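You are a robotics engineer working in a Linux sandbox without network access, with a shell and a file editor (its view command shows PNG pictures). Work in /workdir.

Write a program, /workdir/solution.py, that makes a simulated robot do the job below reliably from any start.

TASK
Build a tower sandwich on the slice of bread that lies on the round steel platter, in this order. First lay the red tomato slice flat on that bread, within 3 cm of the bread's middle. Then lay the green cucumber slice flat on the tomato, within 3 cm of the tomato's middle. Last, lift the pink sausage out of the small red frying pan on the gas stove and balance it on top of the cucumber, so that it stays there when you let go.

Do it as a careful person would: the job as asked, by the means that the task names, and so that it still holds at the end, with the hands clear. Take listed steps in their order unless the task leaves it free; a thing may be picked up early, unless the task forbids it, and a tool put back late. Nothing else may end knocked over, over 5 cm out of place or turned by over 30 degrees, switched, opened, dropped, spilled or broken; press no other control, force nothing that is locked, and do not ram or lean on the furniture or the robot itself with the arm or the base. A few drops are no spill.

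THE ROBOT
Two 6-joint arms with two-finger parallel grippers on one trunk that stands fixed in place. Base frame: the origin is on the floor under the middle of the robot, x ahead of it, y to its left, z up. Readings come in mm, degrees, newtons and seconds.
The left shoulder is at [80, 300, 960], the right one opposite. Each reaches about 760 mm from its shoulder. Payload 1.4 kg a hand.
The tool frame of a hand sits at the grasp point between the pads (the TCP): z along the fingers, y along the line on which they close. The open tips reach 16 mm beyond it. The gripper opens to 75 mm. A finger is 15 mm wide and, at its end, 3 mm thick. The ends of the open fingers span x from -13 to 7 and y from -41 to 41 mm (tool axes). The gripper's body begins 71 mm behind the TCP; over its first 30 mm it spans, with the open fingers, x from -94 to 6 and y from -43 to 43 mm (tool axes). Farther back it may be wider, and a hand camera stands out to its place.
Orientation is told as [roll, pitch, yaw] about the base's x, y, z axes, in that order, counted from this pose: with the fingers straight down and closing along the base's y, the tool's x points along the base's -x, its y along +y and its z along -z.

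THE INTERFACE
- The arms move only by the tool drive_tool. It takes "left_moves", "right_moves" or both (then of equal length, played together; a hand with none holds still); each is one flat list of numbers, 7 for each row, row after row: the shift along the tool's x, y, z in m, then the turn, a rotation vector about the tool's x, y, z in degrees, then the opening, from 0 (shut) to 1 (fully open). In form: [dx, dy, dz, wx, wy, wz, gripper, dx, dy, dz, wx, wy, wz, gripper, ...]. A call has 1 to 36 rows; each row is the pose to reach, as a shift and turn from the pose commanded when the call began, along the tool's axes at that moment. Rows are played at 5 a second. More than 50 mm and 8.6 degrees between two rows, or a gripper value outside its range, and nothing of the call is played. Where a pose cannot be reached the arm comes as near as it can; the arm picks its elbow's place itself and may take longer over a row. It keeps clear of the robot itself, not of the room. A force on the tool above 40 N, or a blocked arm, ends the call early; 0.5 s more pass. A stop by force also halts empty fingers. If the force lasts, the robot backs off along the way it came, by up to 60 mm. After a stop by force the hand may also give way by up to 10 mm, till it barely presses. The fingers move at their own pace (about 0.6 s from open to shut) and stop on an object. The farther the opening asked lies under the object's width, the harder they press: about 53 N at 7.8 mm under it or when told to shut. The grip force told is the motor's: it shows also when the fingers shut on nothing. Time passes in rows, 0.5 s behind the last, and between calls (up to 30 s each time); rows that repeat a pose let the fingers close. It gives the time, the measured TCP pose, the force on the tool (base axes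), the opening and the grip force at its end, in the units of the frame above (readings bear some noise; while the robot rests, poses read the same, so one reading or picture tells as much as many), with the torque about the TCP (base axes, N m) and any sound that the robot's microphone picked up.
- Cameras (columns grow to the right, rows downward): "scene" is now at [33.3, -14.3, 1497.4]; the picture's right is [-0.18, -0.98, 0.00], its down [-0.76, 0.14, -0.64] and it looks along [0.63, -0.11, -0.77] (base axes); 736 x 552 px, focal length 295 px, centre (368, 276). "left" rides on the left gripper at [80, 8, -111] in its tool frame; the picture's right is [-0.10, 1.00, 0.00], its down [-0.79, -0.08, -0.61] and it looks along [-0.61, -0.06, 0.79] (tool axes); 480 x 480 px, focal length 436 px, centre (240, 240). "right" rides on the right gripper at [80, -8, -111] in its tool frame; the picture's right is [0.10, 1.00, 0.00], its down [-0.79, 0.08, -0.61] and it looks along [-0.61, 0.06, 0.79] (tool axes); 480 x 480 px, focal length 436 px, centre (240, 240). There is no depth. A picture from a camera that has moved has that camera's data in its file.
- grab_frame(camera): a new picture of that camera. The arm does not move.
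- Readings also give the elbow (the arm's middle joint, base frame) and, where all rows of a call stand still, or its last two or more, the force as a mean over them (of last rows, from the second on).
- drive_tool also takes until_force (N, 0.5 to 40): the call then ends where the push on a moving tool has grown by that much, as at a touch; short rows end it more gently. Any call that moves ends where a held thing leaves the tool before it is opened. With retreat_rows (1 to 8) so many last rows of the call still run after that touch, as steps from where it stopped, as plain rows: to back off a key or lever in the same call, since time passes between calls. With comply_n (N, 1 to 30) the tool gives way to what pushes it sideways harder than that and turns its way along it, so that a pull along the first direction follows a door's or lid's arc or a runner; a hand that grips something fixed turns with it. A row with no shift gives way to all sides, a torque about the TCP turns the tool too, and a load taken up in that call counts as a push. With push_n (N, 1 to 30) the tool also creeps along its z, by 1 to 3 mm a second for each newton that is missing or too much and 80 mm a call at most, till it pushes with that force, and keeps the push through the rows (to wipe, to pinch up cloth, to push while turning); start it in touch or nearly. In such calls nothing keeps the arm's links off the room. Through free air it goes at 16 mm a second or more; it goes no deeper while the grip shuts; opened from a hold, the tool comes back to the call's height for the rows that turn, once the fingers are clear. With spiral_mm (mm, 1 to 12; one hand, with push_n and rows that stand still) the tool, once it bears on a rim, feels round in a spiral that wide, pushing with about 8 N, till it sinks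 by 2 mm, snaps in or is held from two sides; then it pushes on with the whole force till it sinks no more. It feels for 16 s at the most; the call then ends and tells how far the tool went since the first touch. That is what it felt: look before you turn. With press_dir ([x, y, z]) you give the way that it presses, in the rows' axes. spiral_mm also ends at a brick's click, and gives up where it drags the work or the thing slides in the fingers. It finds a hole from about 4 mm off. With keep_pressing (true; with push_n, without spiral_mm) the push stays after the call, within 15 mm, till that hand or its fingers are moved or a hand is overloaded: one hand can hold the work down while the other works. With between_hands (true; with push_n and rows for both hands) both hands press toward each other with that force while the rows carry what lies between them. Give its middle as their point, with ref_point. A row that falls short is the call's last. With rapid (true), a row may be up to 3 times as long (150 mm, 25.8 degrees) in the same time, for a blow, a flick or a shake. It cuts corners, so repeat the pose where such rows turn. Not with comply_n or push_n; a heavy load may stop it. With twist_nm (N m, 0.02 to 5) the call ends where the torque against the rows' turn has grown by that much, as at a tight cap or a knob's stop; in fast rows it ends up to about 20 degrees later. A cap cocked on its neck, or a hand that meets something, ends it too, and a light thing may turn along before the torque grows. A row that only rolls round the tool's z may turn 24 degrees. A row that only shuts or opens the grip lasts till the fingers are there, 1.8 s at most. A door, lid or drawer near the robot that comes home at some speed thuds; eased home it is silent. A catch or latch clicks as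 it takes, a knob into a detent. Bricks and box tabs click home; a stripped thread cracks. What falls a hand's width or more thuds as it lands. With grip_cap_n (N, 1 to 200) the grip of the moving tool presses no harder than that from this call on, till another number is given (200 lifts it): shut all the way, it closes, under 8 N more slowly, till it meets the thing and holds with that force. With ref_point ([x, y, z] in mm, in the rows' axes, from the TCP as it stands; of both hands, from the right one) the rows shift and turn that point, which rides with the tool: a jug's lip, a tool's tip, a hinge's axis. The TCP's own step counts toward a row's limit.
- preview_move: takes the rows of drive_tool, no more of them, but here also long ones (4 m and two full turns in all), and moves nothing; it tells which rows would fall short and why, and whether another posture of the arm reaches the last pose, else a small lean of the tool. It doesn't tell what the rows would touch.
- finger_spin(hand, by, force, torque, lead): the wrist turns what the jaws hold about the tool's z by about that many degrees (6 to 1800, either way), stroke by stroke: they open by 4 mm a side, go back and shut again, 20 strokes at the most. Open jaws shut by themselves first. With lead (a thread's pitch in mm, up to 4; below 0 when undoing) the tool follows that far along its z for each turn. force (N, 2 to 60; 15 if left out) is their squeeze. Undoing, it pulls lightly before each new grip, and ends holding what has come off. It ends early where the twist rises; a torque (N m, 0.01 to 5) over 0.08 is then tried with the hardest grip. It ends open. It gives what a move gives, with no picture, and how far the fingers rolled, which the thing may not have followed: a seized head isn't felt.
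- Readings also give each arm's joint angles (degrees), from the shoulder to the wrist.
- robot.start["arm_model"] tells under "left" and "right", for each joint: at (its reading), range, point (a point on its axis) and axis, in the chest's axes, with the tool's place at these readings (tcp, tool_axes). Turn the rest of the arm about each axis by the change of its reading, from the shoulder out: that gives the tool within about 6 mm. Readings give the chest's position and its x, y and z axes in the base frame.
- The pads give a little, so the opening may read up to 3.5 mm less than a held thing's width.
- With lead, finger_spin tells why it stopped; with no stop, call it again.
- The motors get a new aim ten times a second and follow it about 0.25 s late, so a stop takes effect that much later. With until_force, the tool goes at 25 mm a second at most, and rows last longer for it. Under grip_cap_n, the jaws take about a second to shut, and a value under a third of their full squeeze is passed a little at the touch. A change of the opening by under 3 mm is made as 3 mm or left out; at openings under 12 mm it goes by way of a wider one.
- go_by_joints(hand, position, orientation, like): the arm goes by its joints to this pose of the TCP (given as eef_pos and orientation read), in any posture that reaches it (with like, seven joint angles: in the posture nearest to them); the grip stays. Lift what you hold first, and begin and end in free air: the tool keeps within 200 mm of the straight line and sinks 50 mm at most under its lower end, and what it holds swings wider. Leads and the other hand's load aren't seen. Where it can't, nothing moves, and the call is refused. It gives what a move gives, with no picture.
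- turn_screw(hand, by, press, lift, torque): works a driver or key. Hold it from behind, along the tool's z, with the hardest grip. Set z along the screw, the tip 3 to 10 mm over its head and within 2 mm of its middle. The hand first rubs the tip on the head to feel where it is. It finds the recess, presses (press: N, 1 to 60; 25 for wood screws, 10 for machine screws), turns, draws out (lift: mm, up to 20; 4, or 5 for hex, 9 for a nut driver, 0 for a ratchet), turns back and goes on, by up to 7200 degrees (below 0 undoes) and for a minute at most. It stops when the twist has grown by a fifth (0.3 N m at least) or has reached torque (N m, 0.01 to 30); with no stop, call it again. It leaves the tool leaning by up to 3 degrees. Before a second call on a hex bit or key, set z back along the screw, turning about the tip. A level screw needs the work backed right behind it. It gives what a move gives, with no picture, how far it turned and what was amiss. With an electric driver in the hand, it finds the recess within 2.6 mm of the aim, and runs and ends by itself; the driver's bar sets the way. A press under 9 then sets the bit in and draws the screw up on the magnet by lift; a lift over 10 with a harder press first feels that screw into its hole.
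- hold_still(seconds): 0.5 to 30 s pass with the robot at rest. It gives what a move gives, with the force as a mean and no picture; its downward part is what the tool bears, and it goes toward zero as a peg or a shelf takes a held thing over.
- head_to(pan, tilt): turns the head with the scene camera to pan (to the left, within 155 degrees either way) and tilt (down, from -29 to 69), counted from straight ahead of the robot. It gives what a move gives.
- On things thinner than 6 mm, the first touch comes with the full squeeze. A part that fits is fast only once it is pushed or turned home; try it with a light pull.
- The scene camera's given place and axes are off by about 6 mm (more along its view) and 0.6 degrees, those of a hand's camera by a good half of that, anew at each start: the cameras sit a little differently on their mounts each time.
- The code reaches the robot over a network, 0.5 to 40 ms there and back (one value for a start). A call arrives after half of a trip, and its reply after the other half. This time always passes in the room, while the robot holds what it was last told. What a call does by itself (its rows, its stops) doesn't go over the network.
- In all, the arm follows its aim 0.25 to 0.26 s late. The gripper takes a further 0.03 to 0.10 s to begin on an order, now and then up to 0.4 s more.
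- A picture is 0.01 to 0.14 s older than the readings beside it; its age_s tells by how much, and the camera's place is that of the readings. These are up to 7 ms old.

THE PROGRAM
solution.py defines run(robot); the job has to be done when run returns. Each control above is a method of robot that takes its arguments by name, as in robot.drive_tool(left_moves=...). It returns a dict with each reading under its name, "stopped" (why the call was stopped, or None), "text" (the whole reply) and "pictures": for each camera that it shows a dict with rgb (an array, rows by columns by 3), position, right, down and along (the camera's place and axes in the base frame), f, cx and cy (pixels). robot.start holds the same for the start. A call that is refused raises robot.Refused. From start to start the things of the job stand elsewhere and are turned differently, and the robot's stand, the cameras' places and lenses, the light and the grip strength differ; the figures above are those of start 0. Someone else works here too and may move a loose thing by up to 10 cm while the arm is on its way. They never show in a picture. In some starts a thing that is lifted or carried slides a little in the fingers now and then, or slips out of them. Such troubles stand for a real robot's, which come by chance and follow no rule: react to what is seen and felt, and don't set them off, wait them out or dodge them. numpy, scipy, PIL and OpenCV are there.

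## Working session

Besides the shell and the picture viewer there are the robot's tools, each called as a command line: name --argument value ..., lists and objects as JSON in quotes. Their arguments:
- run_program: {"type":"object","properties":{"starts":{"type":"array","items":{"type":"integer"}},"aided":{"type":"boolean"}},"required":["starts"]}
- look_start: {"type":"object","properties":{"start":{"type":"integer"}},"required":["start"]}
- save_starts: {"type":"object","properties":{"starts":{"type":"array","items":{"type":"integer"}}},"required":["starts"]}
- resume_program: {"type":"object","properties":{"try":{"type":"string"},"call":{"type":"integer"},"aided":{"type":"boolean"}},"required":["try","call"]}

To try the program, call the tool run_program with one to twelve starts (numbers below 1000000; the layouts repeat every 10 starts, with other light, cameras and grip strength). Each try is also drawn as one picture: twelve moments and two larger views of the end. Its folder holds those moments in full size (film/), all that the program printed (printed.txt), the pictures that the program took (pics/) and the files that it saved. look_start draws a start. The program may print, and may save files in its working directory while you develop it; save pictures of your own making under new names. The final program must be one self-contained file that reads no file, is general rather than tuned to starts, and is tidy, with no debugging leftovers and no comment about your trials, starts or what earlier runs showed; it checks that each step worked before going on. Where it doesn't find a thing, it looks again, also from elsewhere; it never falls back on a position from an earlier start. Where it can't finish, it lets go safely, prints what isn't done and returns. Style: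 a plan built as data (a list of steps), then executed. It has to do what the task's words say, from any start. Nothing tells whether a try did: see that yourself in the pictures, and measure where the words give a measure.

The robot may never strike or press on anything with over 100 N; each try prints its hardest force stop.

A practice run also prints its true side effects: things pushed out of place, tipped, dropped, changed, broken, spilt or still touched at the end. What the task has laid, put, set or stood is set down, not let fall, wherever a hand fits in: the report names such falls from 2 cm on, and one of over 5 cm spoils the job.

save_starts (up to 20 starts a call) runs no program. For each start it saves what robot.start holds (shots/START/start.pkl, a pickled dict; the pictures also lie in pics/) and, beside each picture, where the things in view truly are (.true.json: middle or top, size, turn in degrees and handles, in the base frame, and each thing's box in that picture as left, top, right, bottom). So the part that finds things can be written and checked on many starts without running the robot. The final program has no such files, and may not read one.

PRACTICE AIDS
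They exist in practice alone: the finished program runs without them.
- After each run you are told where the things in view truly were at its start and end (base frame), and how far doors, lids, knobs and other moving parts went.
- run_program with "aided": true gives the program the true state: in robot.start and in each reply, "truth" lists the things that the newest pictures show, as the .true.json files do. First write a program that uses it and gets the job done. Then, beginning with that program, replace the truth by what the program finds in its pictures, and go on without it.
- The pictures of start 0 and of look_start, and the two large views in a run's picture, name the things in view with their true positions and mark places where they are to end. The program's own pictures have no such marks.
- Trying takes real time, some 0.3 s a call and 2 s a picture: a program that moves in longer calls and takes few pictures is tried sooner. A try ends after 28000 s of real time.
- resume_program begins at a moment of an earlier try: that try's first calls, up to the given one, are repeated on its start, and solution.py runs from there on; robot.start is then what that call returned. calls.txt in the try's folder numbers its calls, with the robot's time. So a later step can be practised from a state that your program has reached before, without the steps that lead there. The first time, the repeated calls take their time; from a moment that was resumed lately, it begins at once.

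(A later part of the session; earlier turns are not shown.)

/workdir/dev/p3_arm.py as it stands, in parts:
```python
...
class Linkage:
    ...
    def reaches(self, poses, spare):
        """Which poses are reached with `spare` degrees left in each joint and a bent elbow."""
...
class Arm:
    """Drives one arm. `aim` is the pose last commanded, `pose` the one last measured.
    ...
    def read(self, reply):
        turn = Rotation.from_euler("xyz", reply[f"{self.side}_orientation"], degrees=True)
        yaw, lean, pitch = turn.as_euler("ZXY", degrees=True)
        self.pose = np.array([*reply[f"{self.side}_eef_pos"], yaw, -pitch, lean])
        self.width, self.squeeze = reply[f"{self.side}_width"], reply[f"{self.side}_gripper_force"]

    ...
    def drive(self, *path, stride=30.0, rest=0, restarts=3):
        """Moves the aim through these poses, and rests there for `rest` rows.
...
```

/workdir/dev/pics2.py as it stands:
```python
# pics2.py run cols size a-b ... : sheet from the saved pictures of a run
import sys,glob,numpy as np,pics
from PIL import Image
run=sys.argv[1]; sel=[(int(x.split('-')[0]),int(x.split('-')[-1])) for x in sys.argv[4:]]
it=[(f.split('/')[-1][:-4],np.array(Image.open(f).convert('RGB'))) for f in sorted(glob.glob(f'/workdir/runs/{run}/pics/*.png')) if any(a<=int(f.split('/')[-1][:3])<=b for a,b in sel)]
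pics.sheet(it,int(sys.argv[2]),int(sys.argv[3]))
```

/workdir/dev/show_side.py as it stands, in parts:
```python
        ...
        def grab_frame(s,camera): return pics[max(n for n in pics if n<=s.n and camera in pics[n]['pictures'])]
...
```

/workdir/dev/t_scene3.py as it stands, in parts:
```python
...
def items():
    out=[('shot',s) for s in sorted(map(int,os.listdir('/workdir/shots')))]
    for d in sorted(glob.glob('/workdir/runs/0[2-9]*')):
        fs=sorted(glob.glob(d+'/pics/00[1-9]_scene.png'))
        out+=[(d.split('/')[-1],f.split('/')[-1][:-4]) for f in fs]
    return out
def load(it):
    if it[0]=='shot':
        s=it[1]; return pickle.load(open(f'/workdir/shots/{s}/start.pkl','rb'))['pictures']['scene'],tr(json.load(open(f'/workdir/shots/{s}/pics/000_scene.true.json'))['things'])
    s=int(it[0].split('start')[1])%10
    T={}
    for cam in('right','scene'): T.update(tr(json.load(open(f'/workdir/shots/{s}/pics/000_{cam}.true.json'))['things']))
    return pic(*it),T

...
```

View /workdir/runs/052_start1005/film.png

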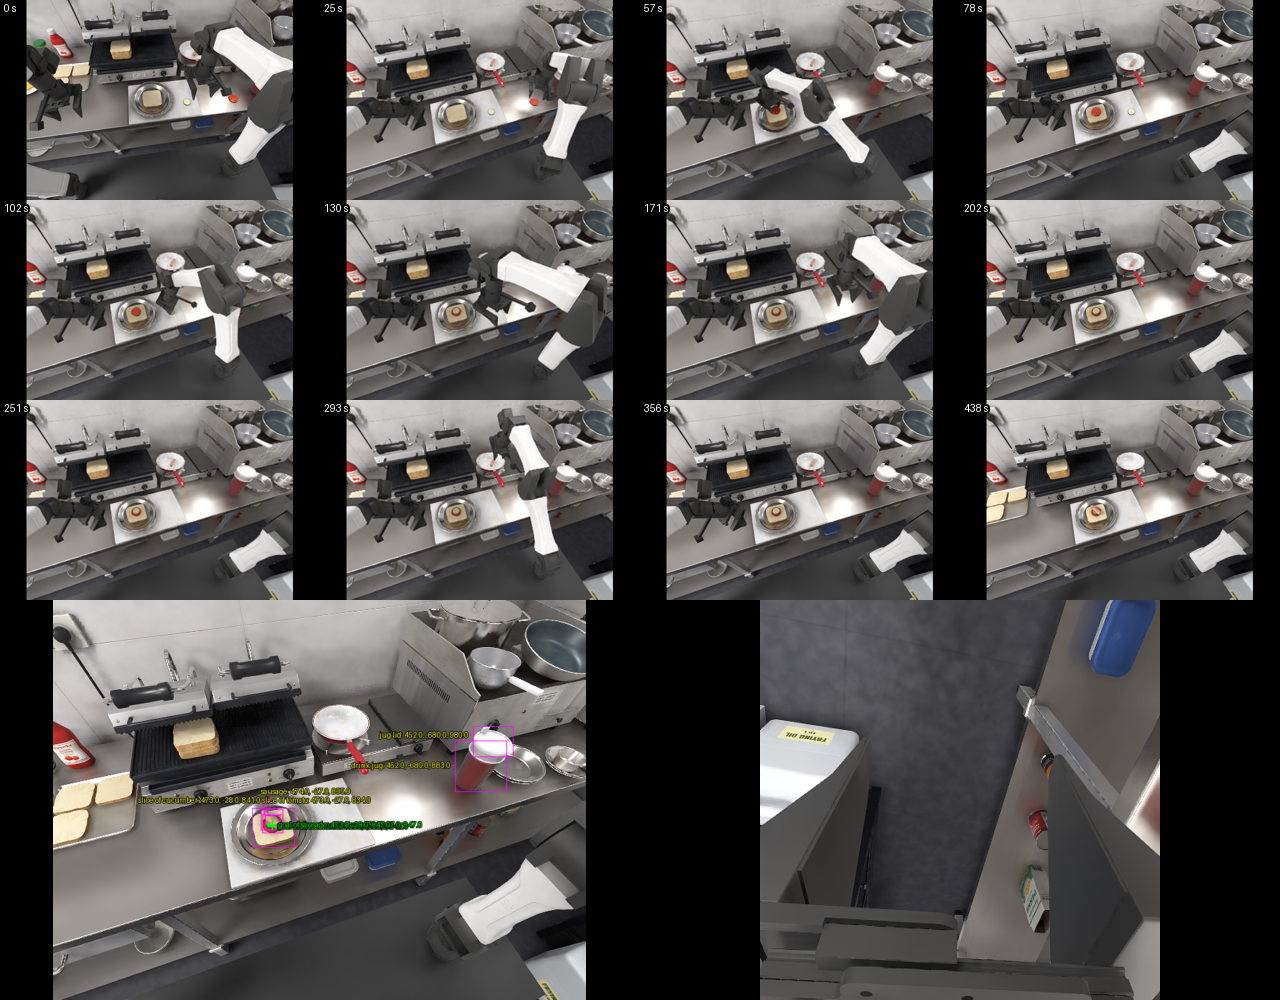

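```bash
cd /workdir/dev; python3 pics2.py 052_start1005 3 480 129 150 162
```

```text
(no output)
```

View /workdir/view/a.png

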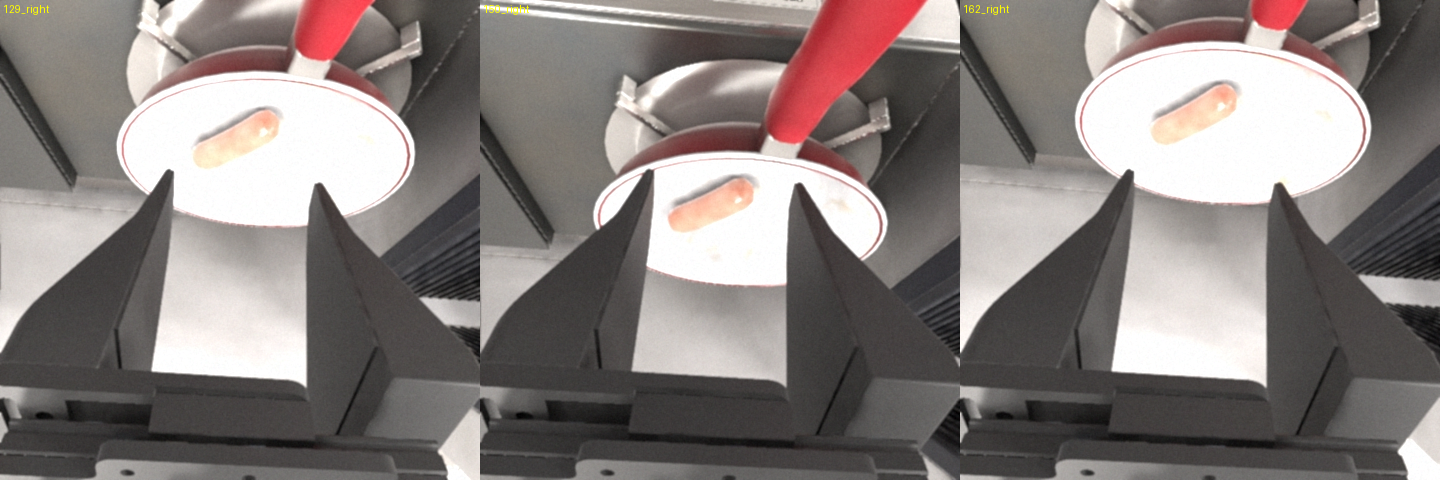

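```bash
cd /workdir; cat > solution.py <<'E'
import numpy as np
from PIL import Image
def show(tag,r):
    print(tag,{k:r[k] for k in r if k.startswith('right') or k in('t','stopped')})
def run(robot):
    show('start',robot.start); print(robot.start.get('text'))
    for k in range(2):
        r=robot.grab_frame(camera='right'); p=r['pictures']['right']; print({k:v for k,v in p.items() if k!='rgb'})
        r=robot.hold_still(seconds=1); show('hold',r)
    r=robot.grab_frame(camera='scene')
E
```

```text
(no output)
```

resume_program --try "052_start1005" --call 126 --aided true

```text
start 1005: the program ran to its end; ended at 188 s after 5 calls; force stops 2, the hardest at 40 N; side effects: none; picture: runs/056_start1005/film.png
truly, at the start (base frame, mm): slice of tomato middle [412.0, -505.0, 804.0], turned -79.0 degrees; slice of bread middle [468.0, -27.0, 824.0]; slice of cucumber middle [420.0, -220.0, 817.0], turned 180.0 degrees; sausage middle [738.0, -348.0, 903.0]; chopping board middle [463.0, -88.0, 807.0], turned 180.0 degrees; steel platter middle [468.0, -25.0, 825.0], turned 180.0 degrees; right press dial middle [611.0, -115.0, 864.0], turned to 0.0 degrees (shut 0.0, open 240.0); left press dial middle [611.0, 150.0, 864.0], turned to 0.0 degrees (shut 0.0, open 240.0); red frying pan middle [651.0, -320.0, 920.0], turned 174.0 degrees; drip tray middle [629.0, 46.0, 915.0], turned 180.0 degrees; cartridge lever middle [605.0, -507.0, 828.0], slid to 30.0 (shut 0.0, open 30.0)
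truly, at the end (base frame, mm): slice of tomato middle [473.0, -27.0, 835.0], turned -13.0 degrees; slice of bread middle [468.0, -27.0, 824.0]; slice of cucumber middle [473.0, -28.0, 842.0], turned 171.0 degrees; sausage middle [738.0, -348.0, 903.0]; red frying pan middle [652.0, -320.0, 920.0], turned 174.0 degrees; gas stove middle [751.0, -429.0, 844.0], turned 180.0 degrees; cartridge lever middle [605.0, -507.0, 828.0], slid to 30.0 (shut 0.0, open 30.0); steel platter middle [468.0, -25.0, 825.0], turned 180.0 degrees; left press dial middle [611.0, 150.0, 864.0], turned to 0.0 degrees (shut 0.0, open 240.0); drip tray middle [629.0, 46.0, 915.0], turned 180.0 degrees; right press dial middle [611.0, -115.0, 864.0], turned to 0.0 degrees (shut 0.0, open 240.0); chopping board middle [463.0, -88.0, 807.0], turned 180.0 degrees; cartridge cover middle [750.0, -571.0, 883.0], turned to -0.0 degrees (shut 0.0, open 92.0); slice of bread middle [719.0, 113.0, 979.0]; slice of bread middle [719.0, 113.0, 966.0]; slice of bread middle [718.0, 113.0, 1004.0]
truly, parts that move: right press dial turns from 0 (shut) to 240 (open) degrees: 0 at the start, 0 to 0 on the way, 0 at the end; left press dial turns from 0 (shut) to 240 (open) degrees: 0 at the start, 0 to 0 on the way, 0 at the end; cartridge lever slides from 0 (shut) to 30 (open) mm: 30 at the start, 30 to 30 on the way, 30 at the end; left press lid turns from 0 (shut) to 42 (open) degrees: 17.5 at the start, 17.5 to 17.5 on the way, 17.5 at the end; stove knob turns from 0 (shut) to 150 (open) degrees: 0 at the start, 0 to 0 on the way, 0 at the end; cartridge cover turns from 0 (shut) to 92 (open) degrees: -0 at the start, -0 to -0 on the way, -0 at the end; right press lid turns from 0 (shut) to 42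 (open) degrees: 20.5 at the start, 20.5 to 20.5 on the way, 20.5 at the end
2, -40.3, -4.8], 'right_ft_force': [-6.6, 0.0, -0.8], 'right_torque': [0.01, -0.11, -0.02], 'right_width': 47.1, 'right_gripper_force': 0.1, 'right_joint angles': [-4.6, 50.6, 0.0, 19.5, 69.6, 90.3, 0.1], 'right_elbow': [283.2, -318.1, 1127.2], "right joints allow a turn about the tool's z of": [120.0, -120.0]}
t: 184.7
left_eef_pos: [400.1, 135.6, 968.8]
left_orientation: [0.2, -41.0, -64.6]
left_ft_force: [-0.4, -0.4, -0.4]
left_torque: [-0.02, 0.0, -0.02]
left_width: 75.0
left_gripper_force: 0.0
left_joint angles: [17.4, 3.2, 0.0, 109.0, 37.2, 61.4, -39.1]
left_elbow: [93.0, 290.0, 1223.9]
right_eef_pos: [614.1, -345.4, 1055.4]
right_orientation: [-0.2, -40.3, -4.8]
right_ft_force: [-6.6, 0.0, -0.8]
right_torque: [0.01, -0.11, -0.02]
right_width: 47.1
right_gripper_force: 0.1
right_joint angles: [-4.6, 50.6, 0.0, 19.5, 69.6, 90.3, 0.1]
right_elbow: [283.2, -318.1, 1127.2]
right joints allow a turn about the tool's z of: [120.0, -120.0]
chest position: [0.0, 0.0, 960.0]
chest axes: [[1.0, 0.0, 0.0], [0.0, 1.0, 0.0], [0.0, 0.0, 1.0]]
head pan, tilt: [-18.0, 51.9]
stops so far: 1, the hardest at 40 N
{'position': array([ 480.8, -342.2, 1086.4]), 'right': array([ 0.0114,  0.9978, -0.0664]), 'down': array([0.2102, 0.0625, 0.9756]), 'along': array([ 0.9776, -0.0251, -0.209 ]), 'f': 436.1, 'cx': 240.0, 'cy': 240.0, 'age_s': 0.025}
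hold {'stopped': 'stopped (right hand): the force on the tool passed its limit at 40 N (the readings are from after the stop); the commanded pose is now the measured one', 't': 186.2, 'right_eef_pos': [599.3, -345.4, 1003.1], 'right_orientation': [-0.3, -30.9, -4.9], 'right_ft_force': [3.0, 0.0, -1.8], 'right_mean force': [-18.56, 1.51, -10.1], 'right_torque': [0.01, 0.08, 0.02], 'right_width': 47.1, 'right_gripper_force': 0.0, 'right_joint angles': [-4.7, 52.4, 0.0, 25.2, 71.5, 90.4, 0.2], 'right_elbow': [287.9, -319.1, 1120.9]}
{'position': array([ 472.8, -342. , 1055.5]), 'right': array([ 0.0039,  0.9985, -0.0546]), 'down': array([0.3675, 0.0494, 0.9287]), 'along': array([ 0.93  , -0.0237, -0.3668]), 'f': 436.1, 'cx': 240.0, 'cy': 240.0, 'age_s': 0.04}
hold {'stopped': None, 't': 187.7, 'right_eef_pos': [600.5, -345.2, 999.1], 'right_orientation': [-0.3, -30.6, -4.9], 'right_ft_force': [4.8, -0.3, -1.5], 'right_mean force': [4.79, -0.53, -0.97], 'right_torque': [0.03, 0.08, 0.0], 'right_width': 47.1, 'right_gripper_force': 0.1, 'right_joint angles': [-4.7, 52.9, 0.0, 25.3, 71.2, 90.4, 0.2], 'right_elbow': [289.8, -318.8, 1119.0]}
```

```bash
cd /workdir; ls runs/056_start1005/pics; cat > solution.py <<'E'
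import numpy as np,time
from PIL import Image
def show(tag,r):
    print(tag,[r.get(k) for k in ('t','right_eef_pos','right_orientation','right_ft_force','right_joint angles','stopped')])
def run(robot):
    show('start',robot.start)
    for k in range(14):
        r=robot.grab_frame(camera='right'); p=r['pictures']['right']; print(r.get('t'),p['position'],p['along'],p.get('age_s'), list(r.keys()) if k==0 else '')
        time.sleep(0.07)
    r=robot.hold_still(seconds=0.5); show('hold',r)
E
```

```text
152_right.json
152_right.png
154_right.json
154_right.png
156_scene.json
156_scene.png
```

resume_program --try "052_start1005" --call 126 --aided true

```text
start 1005: the program ran to its end; ended at 186 s after 15 calls; force stops 1, the hardest at 40 N; side effects: none; picture: runs/057_start1005/film.png
truly, at the start (base frame, mm): slice of tomato middle [412.0, -505.0, 804.0], turned -79.0 degrees; slice of bread middle [468.0, -27.0, 824.0]; slice of cucumber middle [420.0, -220.0, 817.0], turned 180.0 degrees; sausage middle [738.0, -348.0, 903.0]; chopping board middle [463.0, -88.0, 807.0], turned 180.0 degrees; steel platter middle [468.0, -25.0, 825.0], turned 180.0 degrees; right press dial middle [611.0, -115.0, 864.0], turned to 0.0 degrees (shut 0.0, open 240.0); left press dial middle [611.0, 150.0, 864.0], turned to 0.0 degrees (shut 0.0, open 240.0); red frying pan middle [651.0, -320.0, 920.0], turned 174.0 degrees; drip tray middle [629.0, 46.0, 915.0], turned 180.0 degrees; cartridge lever middle [605.0, -507.0, 828.0], slid to 30.0 (shut 0.0, open 30.0)
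truly, at the end (base frame, mm): slice of tomato middle [473.0, -27.0, 835.0], turned -13.0 degrees; slice of bread middle [468.0, -27.0, 824.0]; slice of cucumber middle [473.0, -28.0, 842.0], turned 171.0 degrees; sausage middle [738.0, -348.0, 903.0]; red frying pan middle [652.0, -320.0, 920.0], turned 174.0 degrees; gas stove middle [751.0, -429.0, 844.0], turned 180.0 degrees; cartridge lever middle [605.0, -507.0, 828.0], slid to 30.0 (shut 0.0, open 30.0); steel platter middle [468.0, -25.0, 825.0], turned 180.0 degrees; left press dial middle [611.0, 150.0, 864.0], turned to 0.0 degrees (shut 0.0, open 240.0); drip tray middle [629.0, 46.0, 915.0], turned 180.0 degrees; right press dial middle [611.0, -115.0, 864.0], turned to 0.0 degrees (shut 0.0, open 240.0); stove knob middle [604.0, -575.0, 846.0], turned to 0.0 degrees (shut 0.0, open 150.0); chopping board middle [463.0, -88.0, 807.0], turned 180.0 degrees; cartridge cover middle [750.0, -571.0, 883.0], turned to -0.0 degrees (shut 0.0, open 92.0); slice of bread middle [719.0, 113.0, 979.0]; slice of bread middle [719.0, 113.0, 966.0]
truly, parts that move: right press dial turns from 0 (shut) to 240 (open) degrees: 0 at the start, 0 to 0 on the way, 0 at the end; left press dial turns from 0 (shut) to 240 (open) degrees: 0 at the start, 0 to 0 on the way, 0 at the end; cartridge lever slides from 0 (shut) to 30 (open) mm: 30 at the start, 30 to 30 on the way, 30 at the end; stove knob turns from 0 (shut) to 150 (open) degrees: 0 at the start, 0 to 0 on the way, 0 at the end; cartridge cover turns from 0 (shut) to 92 (open) degrees: -0 at the start, -0 to -0 on the way, -0 at the end
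start [184.7, [614.1, -345.4, 1055.4], [-0.2, -40.3, -4.8], [-6.6, 0.0, -0.8], [-4.6, 50.6, 0.0, 19.5, 69.6, 90.3, 0.1], None]
None [ 480.8 -342.2 1086.4] [ 0.9776 -0.0251 -0.209 ] 0.025 ['stopped', 'text', 'taken', 'truth', 'pictures']
None [ 480.6 -342.2 1084.6] [ 0.9764 -0.0252 -0.2145] 0.038 
None [ 480.2 -342.1 1083.2] [ 0.9745 -0.0255 -0.2232] 0.028 
None [ 480.  -342.2 1080.5] [ 0.9719 -0.0249 -0.234 ] 0.042 
None [ 478.3 -341.9 1078.5] [ 0.9678 -0.0247 -0.2506] 0.032 
None [ 477.5 -342.  1076.9] [ 0.965  -0.0242 -0.2612] 0.045 
None [ 476.7 -341.8 1075.4] [ 0.9624 -0.0241 -0.2705] 0.025 
None [ 476.2 -341.8 1073.7] [ 0.9596 -0.0243 -0.2802] 0.049 
None [ 475.8 -341.8 1072.4] [ 0.9572 -0.0238 -0.2882] 0.029 
None [ 475.2 -341.8 1070.6] [ 0.9546 -0.0239 -0.2969] 0.052 
None [ 474.6 -341.8 1068.8] [ 0.9523 -0.0233 -0.3043] 0.032 
None [ 474.3 -341.9 1067.3] [ 0.9491 -0.0233 -0.3139] 0.032 
None [ 473.8 -341.7 1065.8] [ 0.947  -0.023  -0.3203] 0.036 
None [ 473.4 -341.5 1064.3] [ 0.9445 -0.0228 -0.3277] 0.049 
hold [186.4, [599.5, -345.3, 1003.9], [-0.3, -31.2, -4.9], [11.8, -1.6, 2.6], [-4.7, 51.4, 0.0, 27.1, 70.3, 90.4, 0.2], 'stopped (right hand): the force on the tool passed its limit at 40 N (the readings are from after the stop); the commanded pose is now the measured one']
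```

```bash
cd /workdir/dev; python3 pics2.py 057_start1005 7 230 0-400; grep -n -i "grab\|drive" ../runs/057_start1005/calls.txt | tail -3; cat ../runs/056_start1005/printed.txt | head -5 | cut -c1-1500
```

```text
138:138 185.6 s grab_frame
139:139 185.7 s grab_frame
140:140 185.8 s grab_frame
start {'stopped': None, 't': 184.7, 'right_eef_pos': [614.1, -345.4, 1055.4], 'right_orientation': [-0.2, -40.3, -4.8], 'right_ft_force': [-6.6, 0.0, -0.8], 'right_torque': [0.01, -0.11, -0.02], 'right_width': 47.1, 'right_gripper_force': 0.1, 'right_joint angles': [-4.6, 50.6, 0.0, 19.5, 69.6, 90.3, 0.1], 'right_elbow': [283.2, -318.1, 1127.2], "right joints allow a turn about the tool's z of": [120.0, -120.0]}
t: 184.7
left_eef_pos: [400.1, 135.6, 968.8]
left_orientation: [0.2, -41.0, -64.6]
left_ft_force: [-0.4, -0.4, -0.4]
```

View /workdir/view/a.png

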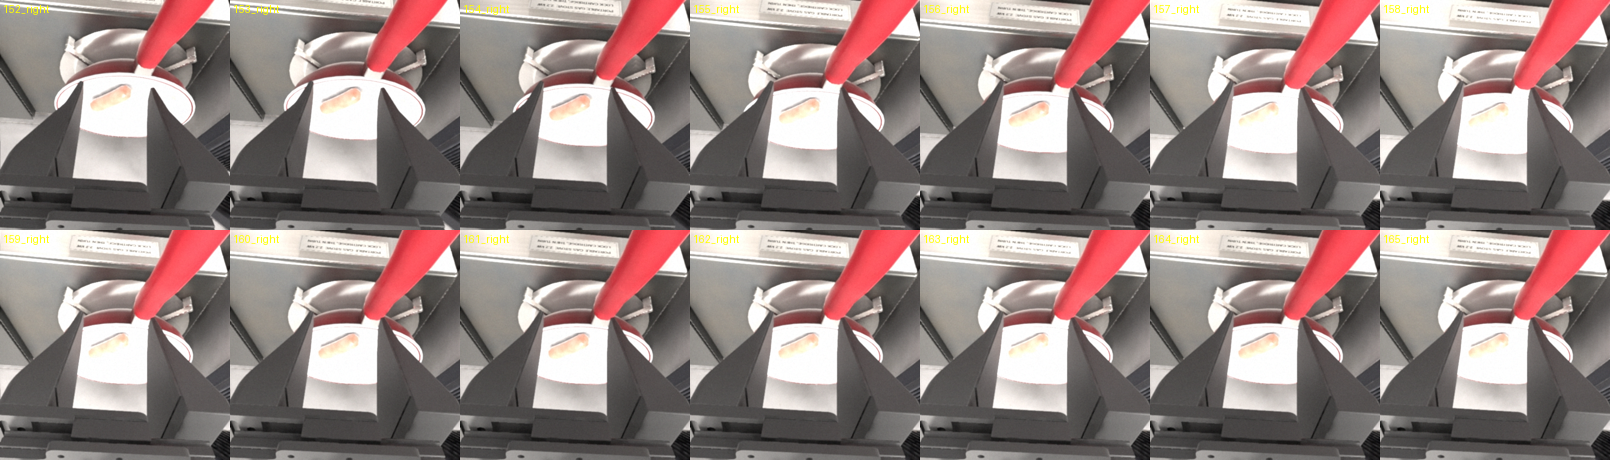

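```bash
cd /workdir/dev; cat harness.py; ls ../runs | sed 's/_start.*//' | uniq -c | tr '\n' ' '; du -sh ../runs; df -h /workdir | tail -1
```

```text
# ======== development harness
import pickle, traceback
np.set_printoptions(suppress=True, precision=1, linewidth=200)
_run = run
import collections
LOG = []; TRUTH = collections.defaultdict(lambda: np.full(3, np.nan)); DBG = open('debug.txt', 'w')
def dbg(*a): print(*a, file=DBG, flush=True)
NAMES = {'slice of tomato': TOMATO, 'slice of cucumber': CUCUMBER, 'sausage': SAUSAGE, 'slice of bread': BREAD}
class Spy:
    def __init__(s, r): s.r = r; s.start = r.start; s.Refused = r.Refused; s.n = 0
    def __getattr__(s, name):
        def call(**kw):
            out = getattr(s.r, name)(**kw); s.n += 1
            for t in out.get('truth') or []:
                if t['name'] in NAMES and not ('bread' in t['name'] and (t['centre'][2] > 900 or t['centre'][1] > 200)):
                    TRUTH[NAMES[t['name']]] = np.array(t['centre'])
            LOG.append(dict(out, call=name, n=s.n))
            if name == 'grab_frame': dbg(f'#{s.n} pic', kw['camera'])
            if name == 'drive_tool':
                s.last = out
                if out['stopped'] or 'reach' in out['text'] or 'short' in out['text'] or 'other arm' in out['text'] or 'sound' in out['text']: dbg(f'#{s.n} !!', out['stopped'], [l for l in out['text'].split('\n') if 'reach' in l or 'short' in l or 'other arm' in l or 'sound' in l])
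            return out
        return call
def _wrap(cls, name, show):
    f = getattr(cls, name)
    def g(self, *a, **k):
        try: out = f(self, *a, **k)
        except Trouble as e: dbg(name, 'TROUBLE', e); raise
        show(self, out, *a, **k); return out
    setattr(cls, name, g)
def _seen(s): return None if s is None else f'{s.middle} y{s.yaw:.0f} m{s.match:.2f} err{s.middle - TRUTH[s.kind] if s.kind in TRUTH else ""}'
_wrap(Arm, 'drive', lambda s, o, *a, **k: s.side == 'right' and dbg(f'  #{s.robot.n} t{s.robot.last["t"]:.0f} at', s.pose, 'lag', (s.pose - s.aim)[:3], 'w', s.width, 'F', s.robot.last['right_ft_force'], s.robot.last['right_gripper_force']))
_wrap(Kitchen, 'recognise', lambda s, o, v, kind, *a: dbg('recognise', kind.name, _seen(o)))
_wrap(Cook, 'sight', lambda s, o, v, kind, *a: dbg('sight', kind.name, _seen(o)))
_wrap(Planner, 'grip', lambda s, o, *a, **k: dbg('GRIP', o))
_wrap(Planner, 'viewpoint', lambda s, o, *a: dbg('VIEW', o))
_wrap(Planner, 'path', lambda s, o, *a: dbg('PATH', len(o), 'zmax', max(p[2] for p in o).round()))
def _gauge(s, o, cam, hand, held, base):
    B = np.array([heading(hand[3]), heading(hand[3] + 90), UP]); rest = {TOMATO: 10.5, CUCUMBER: 7, SAUSAGE: 13.5}[held.kind]
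    true = hand[:3] + TRUTH[base.kind] + UP * rest - TRUTH[held.kind]
    dbg('GAUGE', held.kind.name[:3], cam, f'gap{hand[2] - true[2]:.0f} m{held.match:.1f}/{base.match:.1f}', 'this', B @ (s.readings[cam][0] - true), 'all', B @ (s.position() - true))
_wrap(Gauge, 'note', _gauge)
_wrap(Arm, 'pinch', lambda s, o, k: dbg('PINCH', k.name[:3], o, s.width, s.squeeze, 'moved', TRUTH[k] - LASTDOWN.get(k, 0)))
LASTDOWN = {}; GA = []
def _ga(cam):
    def f(s, o, gauge, *a, **k):
        GA.append(dict(cam=cam, n=s.robot.n, load=(s.load.kind.name, s.load.grip, s.load.middle), pose=s.arm.pose, width=s.arm.width, left=s.left_arm.pose, things={k.name: v.middle.copy() for k, v in s.things.items()}, truth={k.name: v for k, v in TRUTH.items()}, gauge=id(gauge), guess=gauge.readings['guess'][0]))
        pickle.dump(GA, open('ga.pkl', 'wb'))
    return f
_wrap(Cook, 'gauge_from_side', _ga('side')); _wrap(Cook, 'gauge_from_above', _ga('above'))
_wrap(Kitchen, 'note', lambda s, o, v, seen: s.in_pan(seen.middle) and dbg('PAN', s.pan - seen.middle))
def _down(s, o, p, *a, **k):
    LASTDOWN.update(TRUTH)
    dbg('DOWN', s.pose, 'off', (s.pose - p)[:3], f'press {o*1:.1f} tip {lowest_tip(s.pose, s.width):.1f}', {k.name[:3]: v.tolist() for k, v in TRUTH.items() if apart(v, s.pose) < 70})
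_wrap(Arm, 'descend', _down)
_wrap(Cook, 'inspect', lambda s, o, st, *a: dbg('INSPECT', st.thing.name, o, {k.name[:3]: v.tolist() for k, v in TRUTH.items() if apart(v, TRUTH.get(BREAD, v)) < 130}))
_offset = offset
def offset(view, upper, lower):
    o = _offset(view, upper, lower); dbg('OFFSET', upper.kind.name[:3], f'{np.hypot(*o[:2]):.0f} true {apart(TRUTH[upper.kind], TRUTH[lower.kind]):.0f} dz {TRUTH[upper.kind][2] - TRUTH[lower.kind][2]:.0f} m {upper.match:.1f} {lower.match:.1f}'); return o
def run(robot):
    spy = Spy(robot)
    if robot.start['t'] > 1:
        init = Kitchen.__init__
        def seeded(s, base):
            init(s, base); s.pan = s.stove = np.array([728., -328, 930]); s.handle_yaw = 174.; s.vacated.append(np.array([420., -220, 814]))
        Kitchen.__init__ = seeded
    try: _run(spy)
    except Exception: traceback.print_exc(); dbg(traceback.format_exc())
    pickle.dump([robot.start] + LOG, open('log.pkl', 'wb'))
      1 002       1 003       6 004       1 005       1 006       2 007       3 008       5 009       1 010       1 011       1 012       1 013       5 014       1 015       1 016       1 017       1 018       1 019       8 020       8 021      10 022       6 023       2 024       1 025       6 026      10 027       1 032       3 033       8 034       1 035       1 036       1 037       1 038      12 039       1 040       1 041       1 042      12 043       6 044       4 045       6 046       8 047       6 048       5 049       3 050       4 051      10 052       6 053       6 054       2 055       1 056       1 057 6.8G	../runs
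/dev/vda        252G   12G   70G  15% /
```

```bash
cd /workdir/dev; cat > elbow.py <<'E'
import pickle,glob,numpy as np,re,sys
out={}
for f in sorted(glob.glob('../runs/0[2-9]*/log.pkl')):
    try: L=pickle.load(open(f,'rb'))
    except Exception as e: continue
    if not isinstance(L,list): continue
    rows=[]
    for k,r in enumerate(L[1:],1):
        if r.get('call')=='drive_tool' and 'right_joint angles' in r:
            nxt=L[k+1] if k+1<len(L) else {}
            pic=nxt.get('call')=='grab_frame' and 'right' in nxt['pictures']
            rows.append([r['n'],r['t'],*r['right_eef_pos'],*r['right_orientation'],*r['right_joint angles'],*r['right_ft_force'],pic,bool(r['stopped'] and 'force' in r['stopped'])])
    out[f.split('/')[2]]=np.array(rows,float)
pickle.dump(out,open('elbow.pkl','wb'))
E
time python3 elbow.py; python3 - <<'E'
import pickle,numpy as np
np.set_printoptions(suppress=True,precision=1,linewidth=200)
D=pickle.load(open('/workdir/dev/elbow.pkl','rb'))
for k,a in D.items():
    if not len(a): continue
    e=a[:,11]
    if e.min()<30 or a[:,-1].any():
        i=e.argmin(); print(k,'min',e.min(),'n',int(a[i,0]),a[i,2:8],'pic' if a[i,-2] else '','F',a[i,15:18],'calls<25:',(e<25).sum(),'stops',a[a[:,-1]>0][:,[0,11]].tolist())
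E
```

```text
020_start4 min 12.5 n 223 [ 725.1 -287.3  916.5   10.6  -51.5  -39.8]  F [ 0.   0.1 -2.2] calls<25: 17 stops []
021_start4 min 15.6 n 213 [459.6  65.  921.9  -3.  -30.  107.1]  F [ 0.8  1.9 -0.6] calls<25: 2 stops []
021_start5 min 23.4 n 149 [ 746.5 -339.5  969.9    6.9  -64.1  -38.5]  F [9.1 0.6 2. ] calls<25: 1 stops []
022_start111 min 23.9 n 100 [ 727.1 -345.7  920.8   12.6  -53.1  -47.5]  F [5.8 0.  2.1] calls<25: 2 stops []
022_start114 min 29.1 n 116 [ 736.3 -284.   930.     0.7  -60.5  -30.6]  F [-13.7  -2.4  -0.9] calls<25: 0 stops []
023_start114 min 29.0 n 231 [ 732.4 -290.5  936.7   15.6  -56.7  -47.9]  F [-6.   0.  -0.5] calls<25: 0 stops []
023_start115 min 28.4 n 107 [ 599.5 -324.5 1064.7    0.   -39.8  -10.8] pic F [-5.8  0.2 -3.3] calls<25: 0 stops []
026_start115 min 29.7 n 114 [ 736.7 -341.7  967.9    3.7  -62.5  -35.4]  F [-2.1  0.7 -0.2] calls<25: 0 stops []
026_start120 min 29.6 n 106 [ 622.2 -315.  1033.3    0.4  -40.3  -16.5] pic F [ 0.7 -0.8  1. ] calls<25: 0 stops []
033_start205 min 28.6 n 109 [ 738.1 -350.7  961.3    3.8  -62.4  -36.5]  F [-10.5  -0.4  -0.5] calls<25: 0 stops []
033_start206 min 27.9 n 112 [ 692.5 -294.4  931.7   12.   -47.6  -51.2]  F [-5.1  0.3 -0.1] calls<25: 0 stops []
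034_start404 min 22.1 n 117 [ 738.8 -291.2  941.4   17.4  -57.4  -49.6]  F [4.1 0.7 0.7] calls<25: 1 stops []
034_start405 min 25.5 n 112 [ 753.6 -350.4  965.5   21.   -61.3  -50.1]  F [-12.4   0.3   1. ] calls<25: 0 stops []
034_start415 min 28.0 n 140 [ 740.4 -340.9  967.3    4.4  -62.9  -35.6]  F [-7.4 -0.1 -1. ] calls<25: 0 stops []
039_start411 min 28.9 n 129 [ 730.1 -346.7  914.    12.3  -55.1  -48.6]  F [-8.2  0.6 -0.4] calls<25: 0 stops []
039_start424 min 29.5 n 112 [ 600.  -263.6 1059.5    0.1  -40.3  -13.5] pic F [-4.4 -1.6 -0.9] calls<25: 0 stops []
043_start430 min 29.7 n 105 [ 577.3 -327.1 1025.4    0.1  -29.8   -2.7] pic F [ 1.2 -0.6  1.8] calls<25: 0 stops []
043_start434 min 29.5 n 51 [444.6  12.5 905.4   0.1 -10.5  39.2] pic F [-5.6 -4.8 -0.5] calls<25: 0 stops []
044_start460 min 13.4 n 290 [ 550.6 -237.4  859.3  -11.5   -8.2   -5.6]  F [-5.  -0.8  3.6] calls<25: 34 stops []
044_start464 min 19.6 n 355 [460.4  35.2 938.5  11.  -12.8   1.5]  F [-1.  -0.3 -0.5] calls<25: 2 stops []
045_start473 min 20.5 n 286 [ 607.8 -361.6  974.1  -16.5    0.1  100.3]  F [-5.3  0.9 -1.8] calls<25: 1 stops []
047_start481 min 29.8 n 128 [ 723.5 -347.6  926.2   13.4  -53.2  -48.5]  F [-9.8 -0.1 -0.7] calls<25: 0 stops []
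047_start501 min 29.7 n 112 [ 621.4 -338.3 1037.9    0.   -40.2   -3.9] pic F [-0.7 -0.1  1.4] calls<25: 0 stops []
047_start511 min 26.7 n 160 [ 724.4 -347.   930.6   14.1  -53.5  -50.2]  F [-7.5  0.8 -0.3] calls<25: 0 stops []
047_start514 min 29.8 n 114 [ 625.7 -299.7 1036.6    0.2  -40.6   -0.3] pic F [-8.  -0.5 -3.9] calls<25: 0 stops []
real	0m4.707s
user	0m2.428s
sys	0m1.904s
```

```bash
cd /workdir/dev; python3 - <<'E'
src='\n\n\n'.join(open(p).read().strip('\n') for p in('p1_things.py','p2_vision.py','p3_arm.py'))+'''

np.set_printoptions(suppress=True, precision=1, linewidth=200)
def run(robot):
    out=open('e.txt','w')
    def show(tag,r): print(tag,[r.get(k) for k in ('t','right_eef_pos','right_orientation','right_ft_force','right_joint angles')],(r.get('stopped') or '')[:30],file=out,flush=True)
    show('start',robot.start)
    arm=Arm(robot,'right')
    for k in range(2): show('hold',robot.hold_still(seconds=1.0))
    arm.read(robot.hold_still(seconds=0.5)); arm.aim=arm.pose
    for goal in ([590,-345,1030,-5,40,0],[600,-345,1040,-5,40,0],[606,-345,1046,-5,40,0],[612,-345,1052,-5,40,0],[616,-345,1056,-5,40,0],[620,-345,1060,-5,40,0],[590,-345,1030,-5,40,0],[590,-345,1070,-5,40,0],[590,-345,1080,-5,40,0]):
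        goal=np.array(goal,float)
        print('GOAL',goal,[s for s in range(0,9) if arm.linkage.reaches(goal[None],s)[0]][-1:],file=out)
        with suppress(Trouble): arm.drive(goal,rest=1)
        print('  at',arm.pose,file=out)
        for k in range(2): r=robot.hold_still(seconds=1.5); show('  hold',r)
        if r['stopped']: arm.read(r); arm.aim=arm.pose
'''
open('../solution.py','w').write(src)
E
```

```text
(no output)
```

resume_program --try "052_start1005" --call 108 --aided true

```text
start 1005: the program ran to its end; ended at 193 s after 30 calls; force stops 2, the hardest at 40 N; side effects: none; picture: runs/058_start1005/film.png
truly, at the start (base frame, mm): slice of tomato middle [412.0, -505.0, 804.0], turned -79.0 degrees; slice of bread middle [468.0, -27.0, 824.0]; slice of cucumber middle [420.0, -220.0, 817.0], turned 180.0 degrees; sausage middle [738.0, -348.0, 903.0]; chopping board middle [463.0, -88.0, 807.0], turned 180.0 degrees; steel platter middle [468.0, -25.0, 825.0], turned 180.0 degrees; right press dial middle [611.0, -115.0, 864.0], turned to 0.0 degrees (shut 0.0, open 240.0); left press dial middle [611.0, 150.0, 864.0], turned to 0.0 degrees (shut 0.0, open 240.0); red frying pan middle [651.0, -320.0, 920.0], turned 174.0 degrees; drip tray middle [629.0, 46.0, 915.0], turned 180.0 degrees; cartridge lever middle [605.0, -507.0, 828.0], slid to 30.0 (shut 0.0, open 30.0)
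truly, at the end (base frame, mm): slice of tomato middle [473.0, -27.0, 835.0], turned -13.0 degrees; slice of bread middle [468.0, -27.0, 824.0]; slice of cucumber middle [473.0, -28.0, 842.0], turned 171.0 degrees; sausage middle [738.0, -348.0, 903.0]; red frying pan middle [651.0, -320.0, 920.0], turned 174.0 degrees; steel platter middle [468.0, -25.0, 825.0], turned 180.0 degrees; left press dial middle [611.0, 150.0, 864.0], turned to 0.0 degrees (shut 0.0, open 240.0); drip tray middle [629.0, 46.0, 915.0], turned 180.0 degrees; chopping board middle [463.0, -88.0, 807.0], turned 180.0 degrees; gas stove middle [751.0, -429.0, 844.0], turned 180.0 degrees; cartridge lever middle [605.0, -507.0, 828.0], slid to 30.0 (shut 0.0, open 30.0); right press dial middle [611.0, -115.0, 864.0], turned to 0.0 degrees (shut 0.0, open 240.0); slice of bread middle [719.0, 113.0, 979.0]; slice of bread middle [719.0, 113.0, 966.0]; slice of bread middle [718.0, 113.0, 1004.0]; slice of bread middle [719.0, 114.0, 991.0]
truly, parts that move: right press dial turns from 0 (shut) to 240 (open) degrees: 0 at the start, 0 to 0 on the way, 0 at the end; left press dial turns from 0 (shut) to 240 (open) degrees: 0 at the start, 0 to 0 on the way, 0 at the end; cartridge lever slides from 0 (shut) to 30 (open) mm: 30 at the start, 30 to 30 on the way, 30 at the end; left press lid turns from 0 (shut) to 42 (open) degrees: 17.5 at the start, 17.5 to 17.5 on the way, 17.5 at the end; stove knob turns from 0 (shut) to 150 (open) degrees: 0 at the start, 0 to 0 on the way, 0 at the end; cartridge cover turns from 0 (shut) to 92 (open) degrees: -0 at the start, -0 to -0 on the way, -0 at the end; right press lid turns from 0 (shut) to 42 (open) degrees: 20.5 at the start, 20.5 to 20.5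 on the way, 20.5 at the end
```

```bash
cat /workdir/runs/058_start1005/e.txt
```

```text
start [143.6, [609.9, -343.9, 1043.6], [0.2, -39.0, -4.9], [-1.7, -0.9, -1.8], [-4.6, 45.9, 0.0, 30.9, 64.2, 90.0, 0.2]] 
hold [145.1, [610.6, -344.4, 1045.1], [0.2, -39.3, -4.9], [-5.1, -0.1, -3.5], [-4.6, 46.0, 0.0, 30.4, 64.2, 90.0, 0.2]] 
hold [146.6, [610.6, -344.4, 1045.2], [0.2, -39.3, -4.9], [-4.6, -0.1, -3.2], [-4.6, 46.0, 0.0, 30.4, 64.2, 90.0, 0.2]] 
GOAL [ 590. -345. 1030.   -5.   40.    0.] [8]
  at [ 590.7 -344.5 1022.8   -4.9   38.8    0.1]
  hold [150.6, [592.6, -344.7, 1021.2], [0.1, -39.0, -5.0], [11.5, -1.2, 4.3], [-4.8, 35.3, 0.0, 54.7, 51.0, 90.0, 0.1]] 
  hold [152.6, [592.5, -344.7, 1021.2], [0.1, -39.0, -5.0], [10.7, -0.6, 4.9], [-4.8, 35.2, 0.0, 54.8, 51.0, 90.0, 0.1]] 
GOAL [ 600. -345. 1040.   -5.   40.    0.] [8]
  at [ 601.8 -344.6 1050.8   -4.8   42.1    0.1]
  hold [155.5, [601.9, -344.6, 1050.8], [0.1, -42.1, -4.9], [-7.5, 0.0, -3.6], [-4.7, 37.0, 0.0, 46.4, 54.5, 90.0, 0.2]] 
  hold [157.5, [601.9, -344.6, 1050.8], [0.1, -42.1, -4.9], [-7.8, 1.9, -3.9], [-4.7, 37.0, 0.0, 46.4, 54.5, 90.0, 0.2]] 
GOAL [ 606. -345. 1046.   -5.   40.    0.] [6]
  at [ 607.2 -344.8 1052.1   -4.8   41.3    0.1]
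  hold [160.4, [607.3, -344.8, 1052.2], [0.1, -41.4, -4.9], [-10.1, 0.5, -6.1], [-4.7, 40.8, 0.0, 39.2, 58.7, 90.0, 0.2]] 
  hold [162.5, [607.4, -344.8, 1052.3], [0.1, -41.4, -4.9], [-9.1, 0.1, -5.1], [-4.7, 40.8, 0.0, 39.1, 58.7, 90.0, 0.2]] 
GOAL [ 612. -345. 1052.   -5.   40.    0.] [3]
  at [ 614.1 -344.7 1063.8   -4.8   42.3    0.1]
  hold [165.4, [612.9, -344.8, 1064.2], [0.1, -42.0, -4.9], [-9.3, 1.1, -5.0], [-4.6, 45.7, 0.0, 27.7, 64.6, 90.0, 0.2]] 
  hold [167.4, [612.9, -344.8, 1064.2], [0.1, -42.0, -4.9], [-9.3, -0.2, -4.1], [-4.6, 45.7, 0.0, 27.6, 64.6, 90.0, 0.2]] 
GOAL [ 616. -345. 1056.   -5.   40.    0.] []
  at [ 608.9 -344.3 1035.7   -4.8   37.     0.1]
  hold [170.8, [609.3, -344.5, 1035.2], [0.1, -37.1, -4.9], [7.4, -1.4, 2.4], [-4.6, 49.1, 0.0, 26.2, 67.6, 90.0, 0.2]] 
  hold [172.8, [609.3, -344.4, 1035.2], [0.1, -37.1, -4.9], [7.0, -1.6, 1.6], [-4.6, 49.0, 0.0, 26.3, 67.6, 90.0, 0.2]] 
GOAL [ 620. -345. 1060.   -5.   40.    0.] []
  at [ 597.4 -343.9 1005.8   -4.8   31.     0.1]
  hold [176.1, [600.9, -343.5, 1015.7], [0.1, -33.2, -4.8], [10.5, -1.2, 4.2], [-4.6, 49.4, 0.0, 28.7, 68.6, 90.0, 0.2]] 
  hold [178.1, [600.9, -343.5, 1015.8], [0.1, -33.2, -4.8], [11.4, -1.5, 3.3], [-4.6, 49.4, 0.0, 28.8, 68.6, 90.0, 0.2]] 
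GOAL [ 590. -345. 1030.   -5.   40.    0.] [8]
  at [ 592.2 -344.3 1037.    -4.9   41.4    0.1]
  hold [181.2, [591.8, -344.1, 1050.1], [0.1, -43.4, -4.9], [7.8, -1.2, 3.4], [-4.7, 31.6, 0.0, 56.1, 49.0, 90.0, 0.1]] 
  hold [183.2, [591.7, -344.1, 1050.0], [0.1, -43.4, -4.9], [6.9, -0.8, 3.7], [-4.7, 31.5, 0.0, 56.1, 49.0, 90.0, 0.1]] 
GOAL [ 590. -345. 1070.   -5.   40.    0.] [5]
  at [ 588.  -343.  1095.7   -4.8   44.4    0.1]
  hold [186.3, [588.1, -343.1, 1095.8], [0.1, -44.5, -4.9], [-7.4, -0.3, -5.0], [-4.7, 35.3, 0.0, 39.3, 60.9, 90.1, 0.2]] 
  hold [188.3, [588.2, -343.1, 1095.9], [0.1, -44.5, -4.9], [-7.8, 0.6, -5.9], [-4.7, 35.3, 0.0, 39.3, 60.9, 90.1, 0.2]] 
GOAL [ 590. -345. 1080.   -5.   40.    0.] [3]
  at [ 587.8 -343.9 1102.8   -4.9   44.1    0.1]
  hold [191.3, [588.6, -344.0, 1106.5], [0.1, -44.7, -5.0], [-8.2, 1.7, -5.6], [-4.8, 38.2, 0.0, 31.7, 65.4, 90.0, 0.2]] 
  hold [193.3, [588.7, -344.0, 1106.6], [0.1, -44.7, -5.0], [-7.0, 0.6, -5.2], [-4.8, 38.2, 0.0, 31.7, 65.4, 90.0, 0.2]] 
```

```bash
cd /workdir/dev; cat > mk_saus.py <<'E'
import pickle,glob,numpy as np
S=[]
for f in sorted(glob.glob('../runs/0[2-4]*/log.pkl')):
    try: L=pickle.load(open(f,'rb'))
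    except Exception as e: continue
    last=L[0]
    for r in L[1:]:
        if r.get('call')=='drive_tool': last=r
        if r.get('call')=='grab_frame' and r.get('truth'):
            t={x['name']:x for x in r['truth'] if not('bread' in x['name'] and (x['centre'][2]>900 or x['centre'][1]>200))}
            cam=list(r['pictures'])[0]
            if 'sausage' in t and cam=='right' and last['right_width']>30:
                S.append(dict(run=f.split('/')[2],n=r['n'],pic=r['pictures'][cam],truth=t,pos=last['right_eef_pos'],ori=last['right_orientation'],w=last['right_width']))
pickle.dump(S,open('/workdir/saus.pkl','wb')); print(len(S),sum(s['truth']['sausage']['centre'][2]>890 for s in S))
E
python3 mk_saus.py; python3 - <<'E'
import pickle,numpy as np,re,glob
np.set_printoptions(suppress=True,precision=1,linewidth=200)
# lag at parked pose
lags=[]
for f in glob.glob('/workdir/runs/04[3-7]*/debug.txt')+glob.glob('/workdir/runs/039*/debug.txt'):
    for l in open(f):
        m=re.match(r'\s+#\d+ t\d+ at \[(.*?)\] lag \[(.*?)\]',l)
        if m:
            p=np.array(m.group(1).split(),float); g=np.array(m.group(2).split(),float)
            if p[3]<-80 and p[2]>990: lags.append([*g,p[4],p[5]])
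lags=np.array(lags); print(len(lags)); print(np.percentile(lags,[0,1,50,99,100],axis=0)); print(np.percentile(np.linalg.norm(lags[:,:3],axis=1),[50,90,99,100]))
E
nproc
```

```text
2032 1669
429
[[-12.5  -7.6  -6.1  -0.5  -0.7]
 [ -3.1  -3.8  -4.9  -0.4  -0.6]
 [  0.3  -0.3  -0.3   0.   -0.1]
 [  2.8   4.    2.3   0.5   0.6]
 [  3.4   4.7   4.2   0.7   0.6]]
[ 2.1  4.   6.  15.8]
2
```

```bash
cd /workdir/dev; python3 - <<'E'
import pickle,numpy as np,collections,json
from PIL import Image
exec(''.join(open(f).read() for f in ('p1_things.py','p2_vision.py','p3_arm.py')))
S=pickle.load(open('/workdir/saus.pkl','rb'))
c=collections.Counter(s['run'] for s in S if s['truth']['sausage']['centre'][2]>890); print(len(c),c.most_common(5))
# keep those that look at the pan
K=[]
for s in S:
    t=np.array(s['truth']['sausage']['centre']); p=s['pic']
    d=t-np.array(p['position']); z=d@p['along']; u=d@p['right']/z*p['f']; v=d@p['down']/z*p['f']
    if t[2]>890 and np.linalg.norm(d)<450 and abs(u)<130 and -230<v<30: K.append(s)
    elif t[2]<870 and np.linalg.norm(d)<450 and abs(u)<130 and -230<v<30: K.append(s)
print(len(K),sum(s['truth']['sausage']['centre'][2]>890 for s in K))
pickle.dump(K,open('/workdir/saus.pkl','wb'))
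E
```

```text
111 [('045_start473', 35), ('020_start4', 27), ('044_start464', 25), ('023_start111', 24), ('023_start119', 24)]
483 227
```

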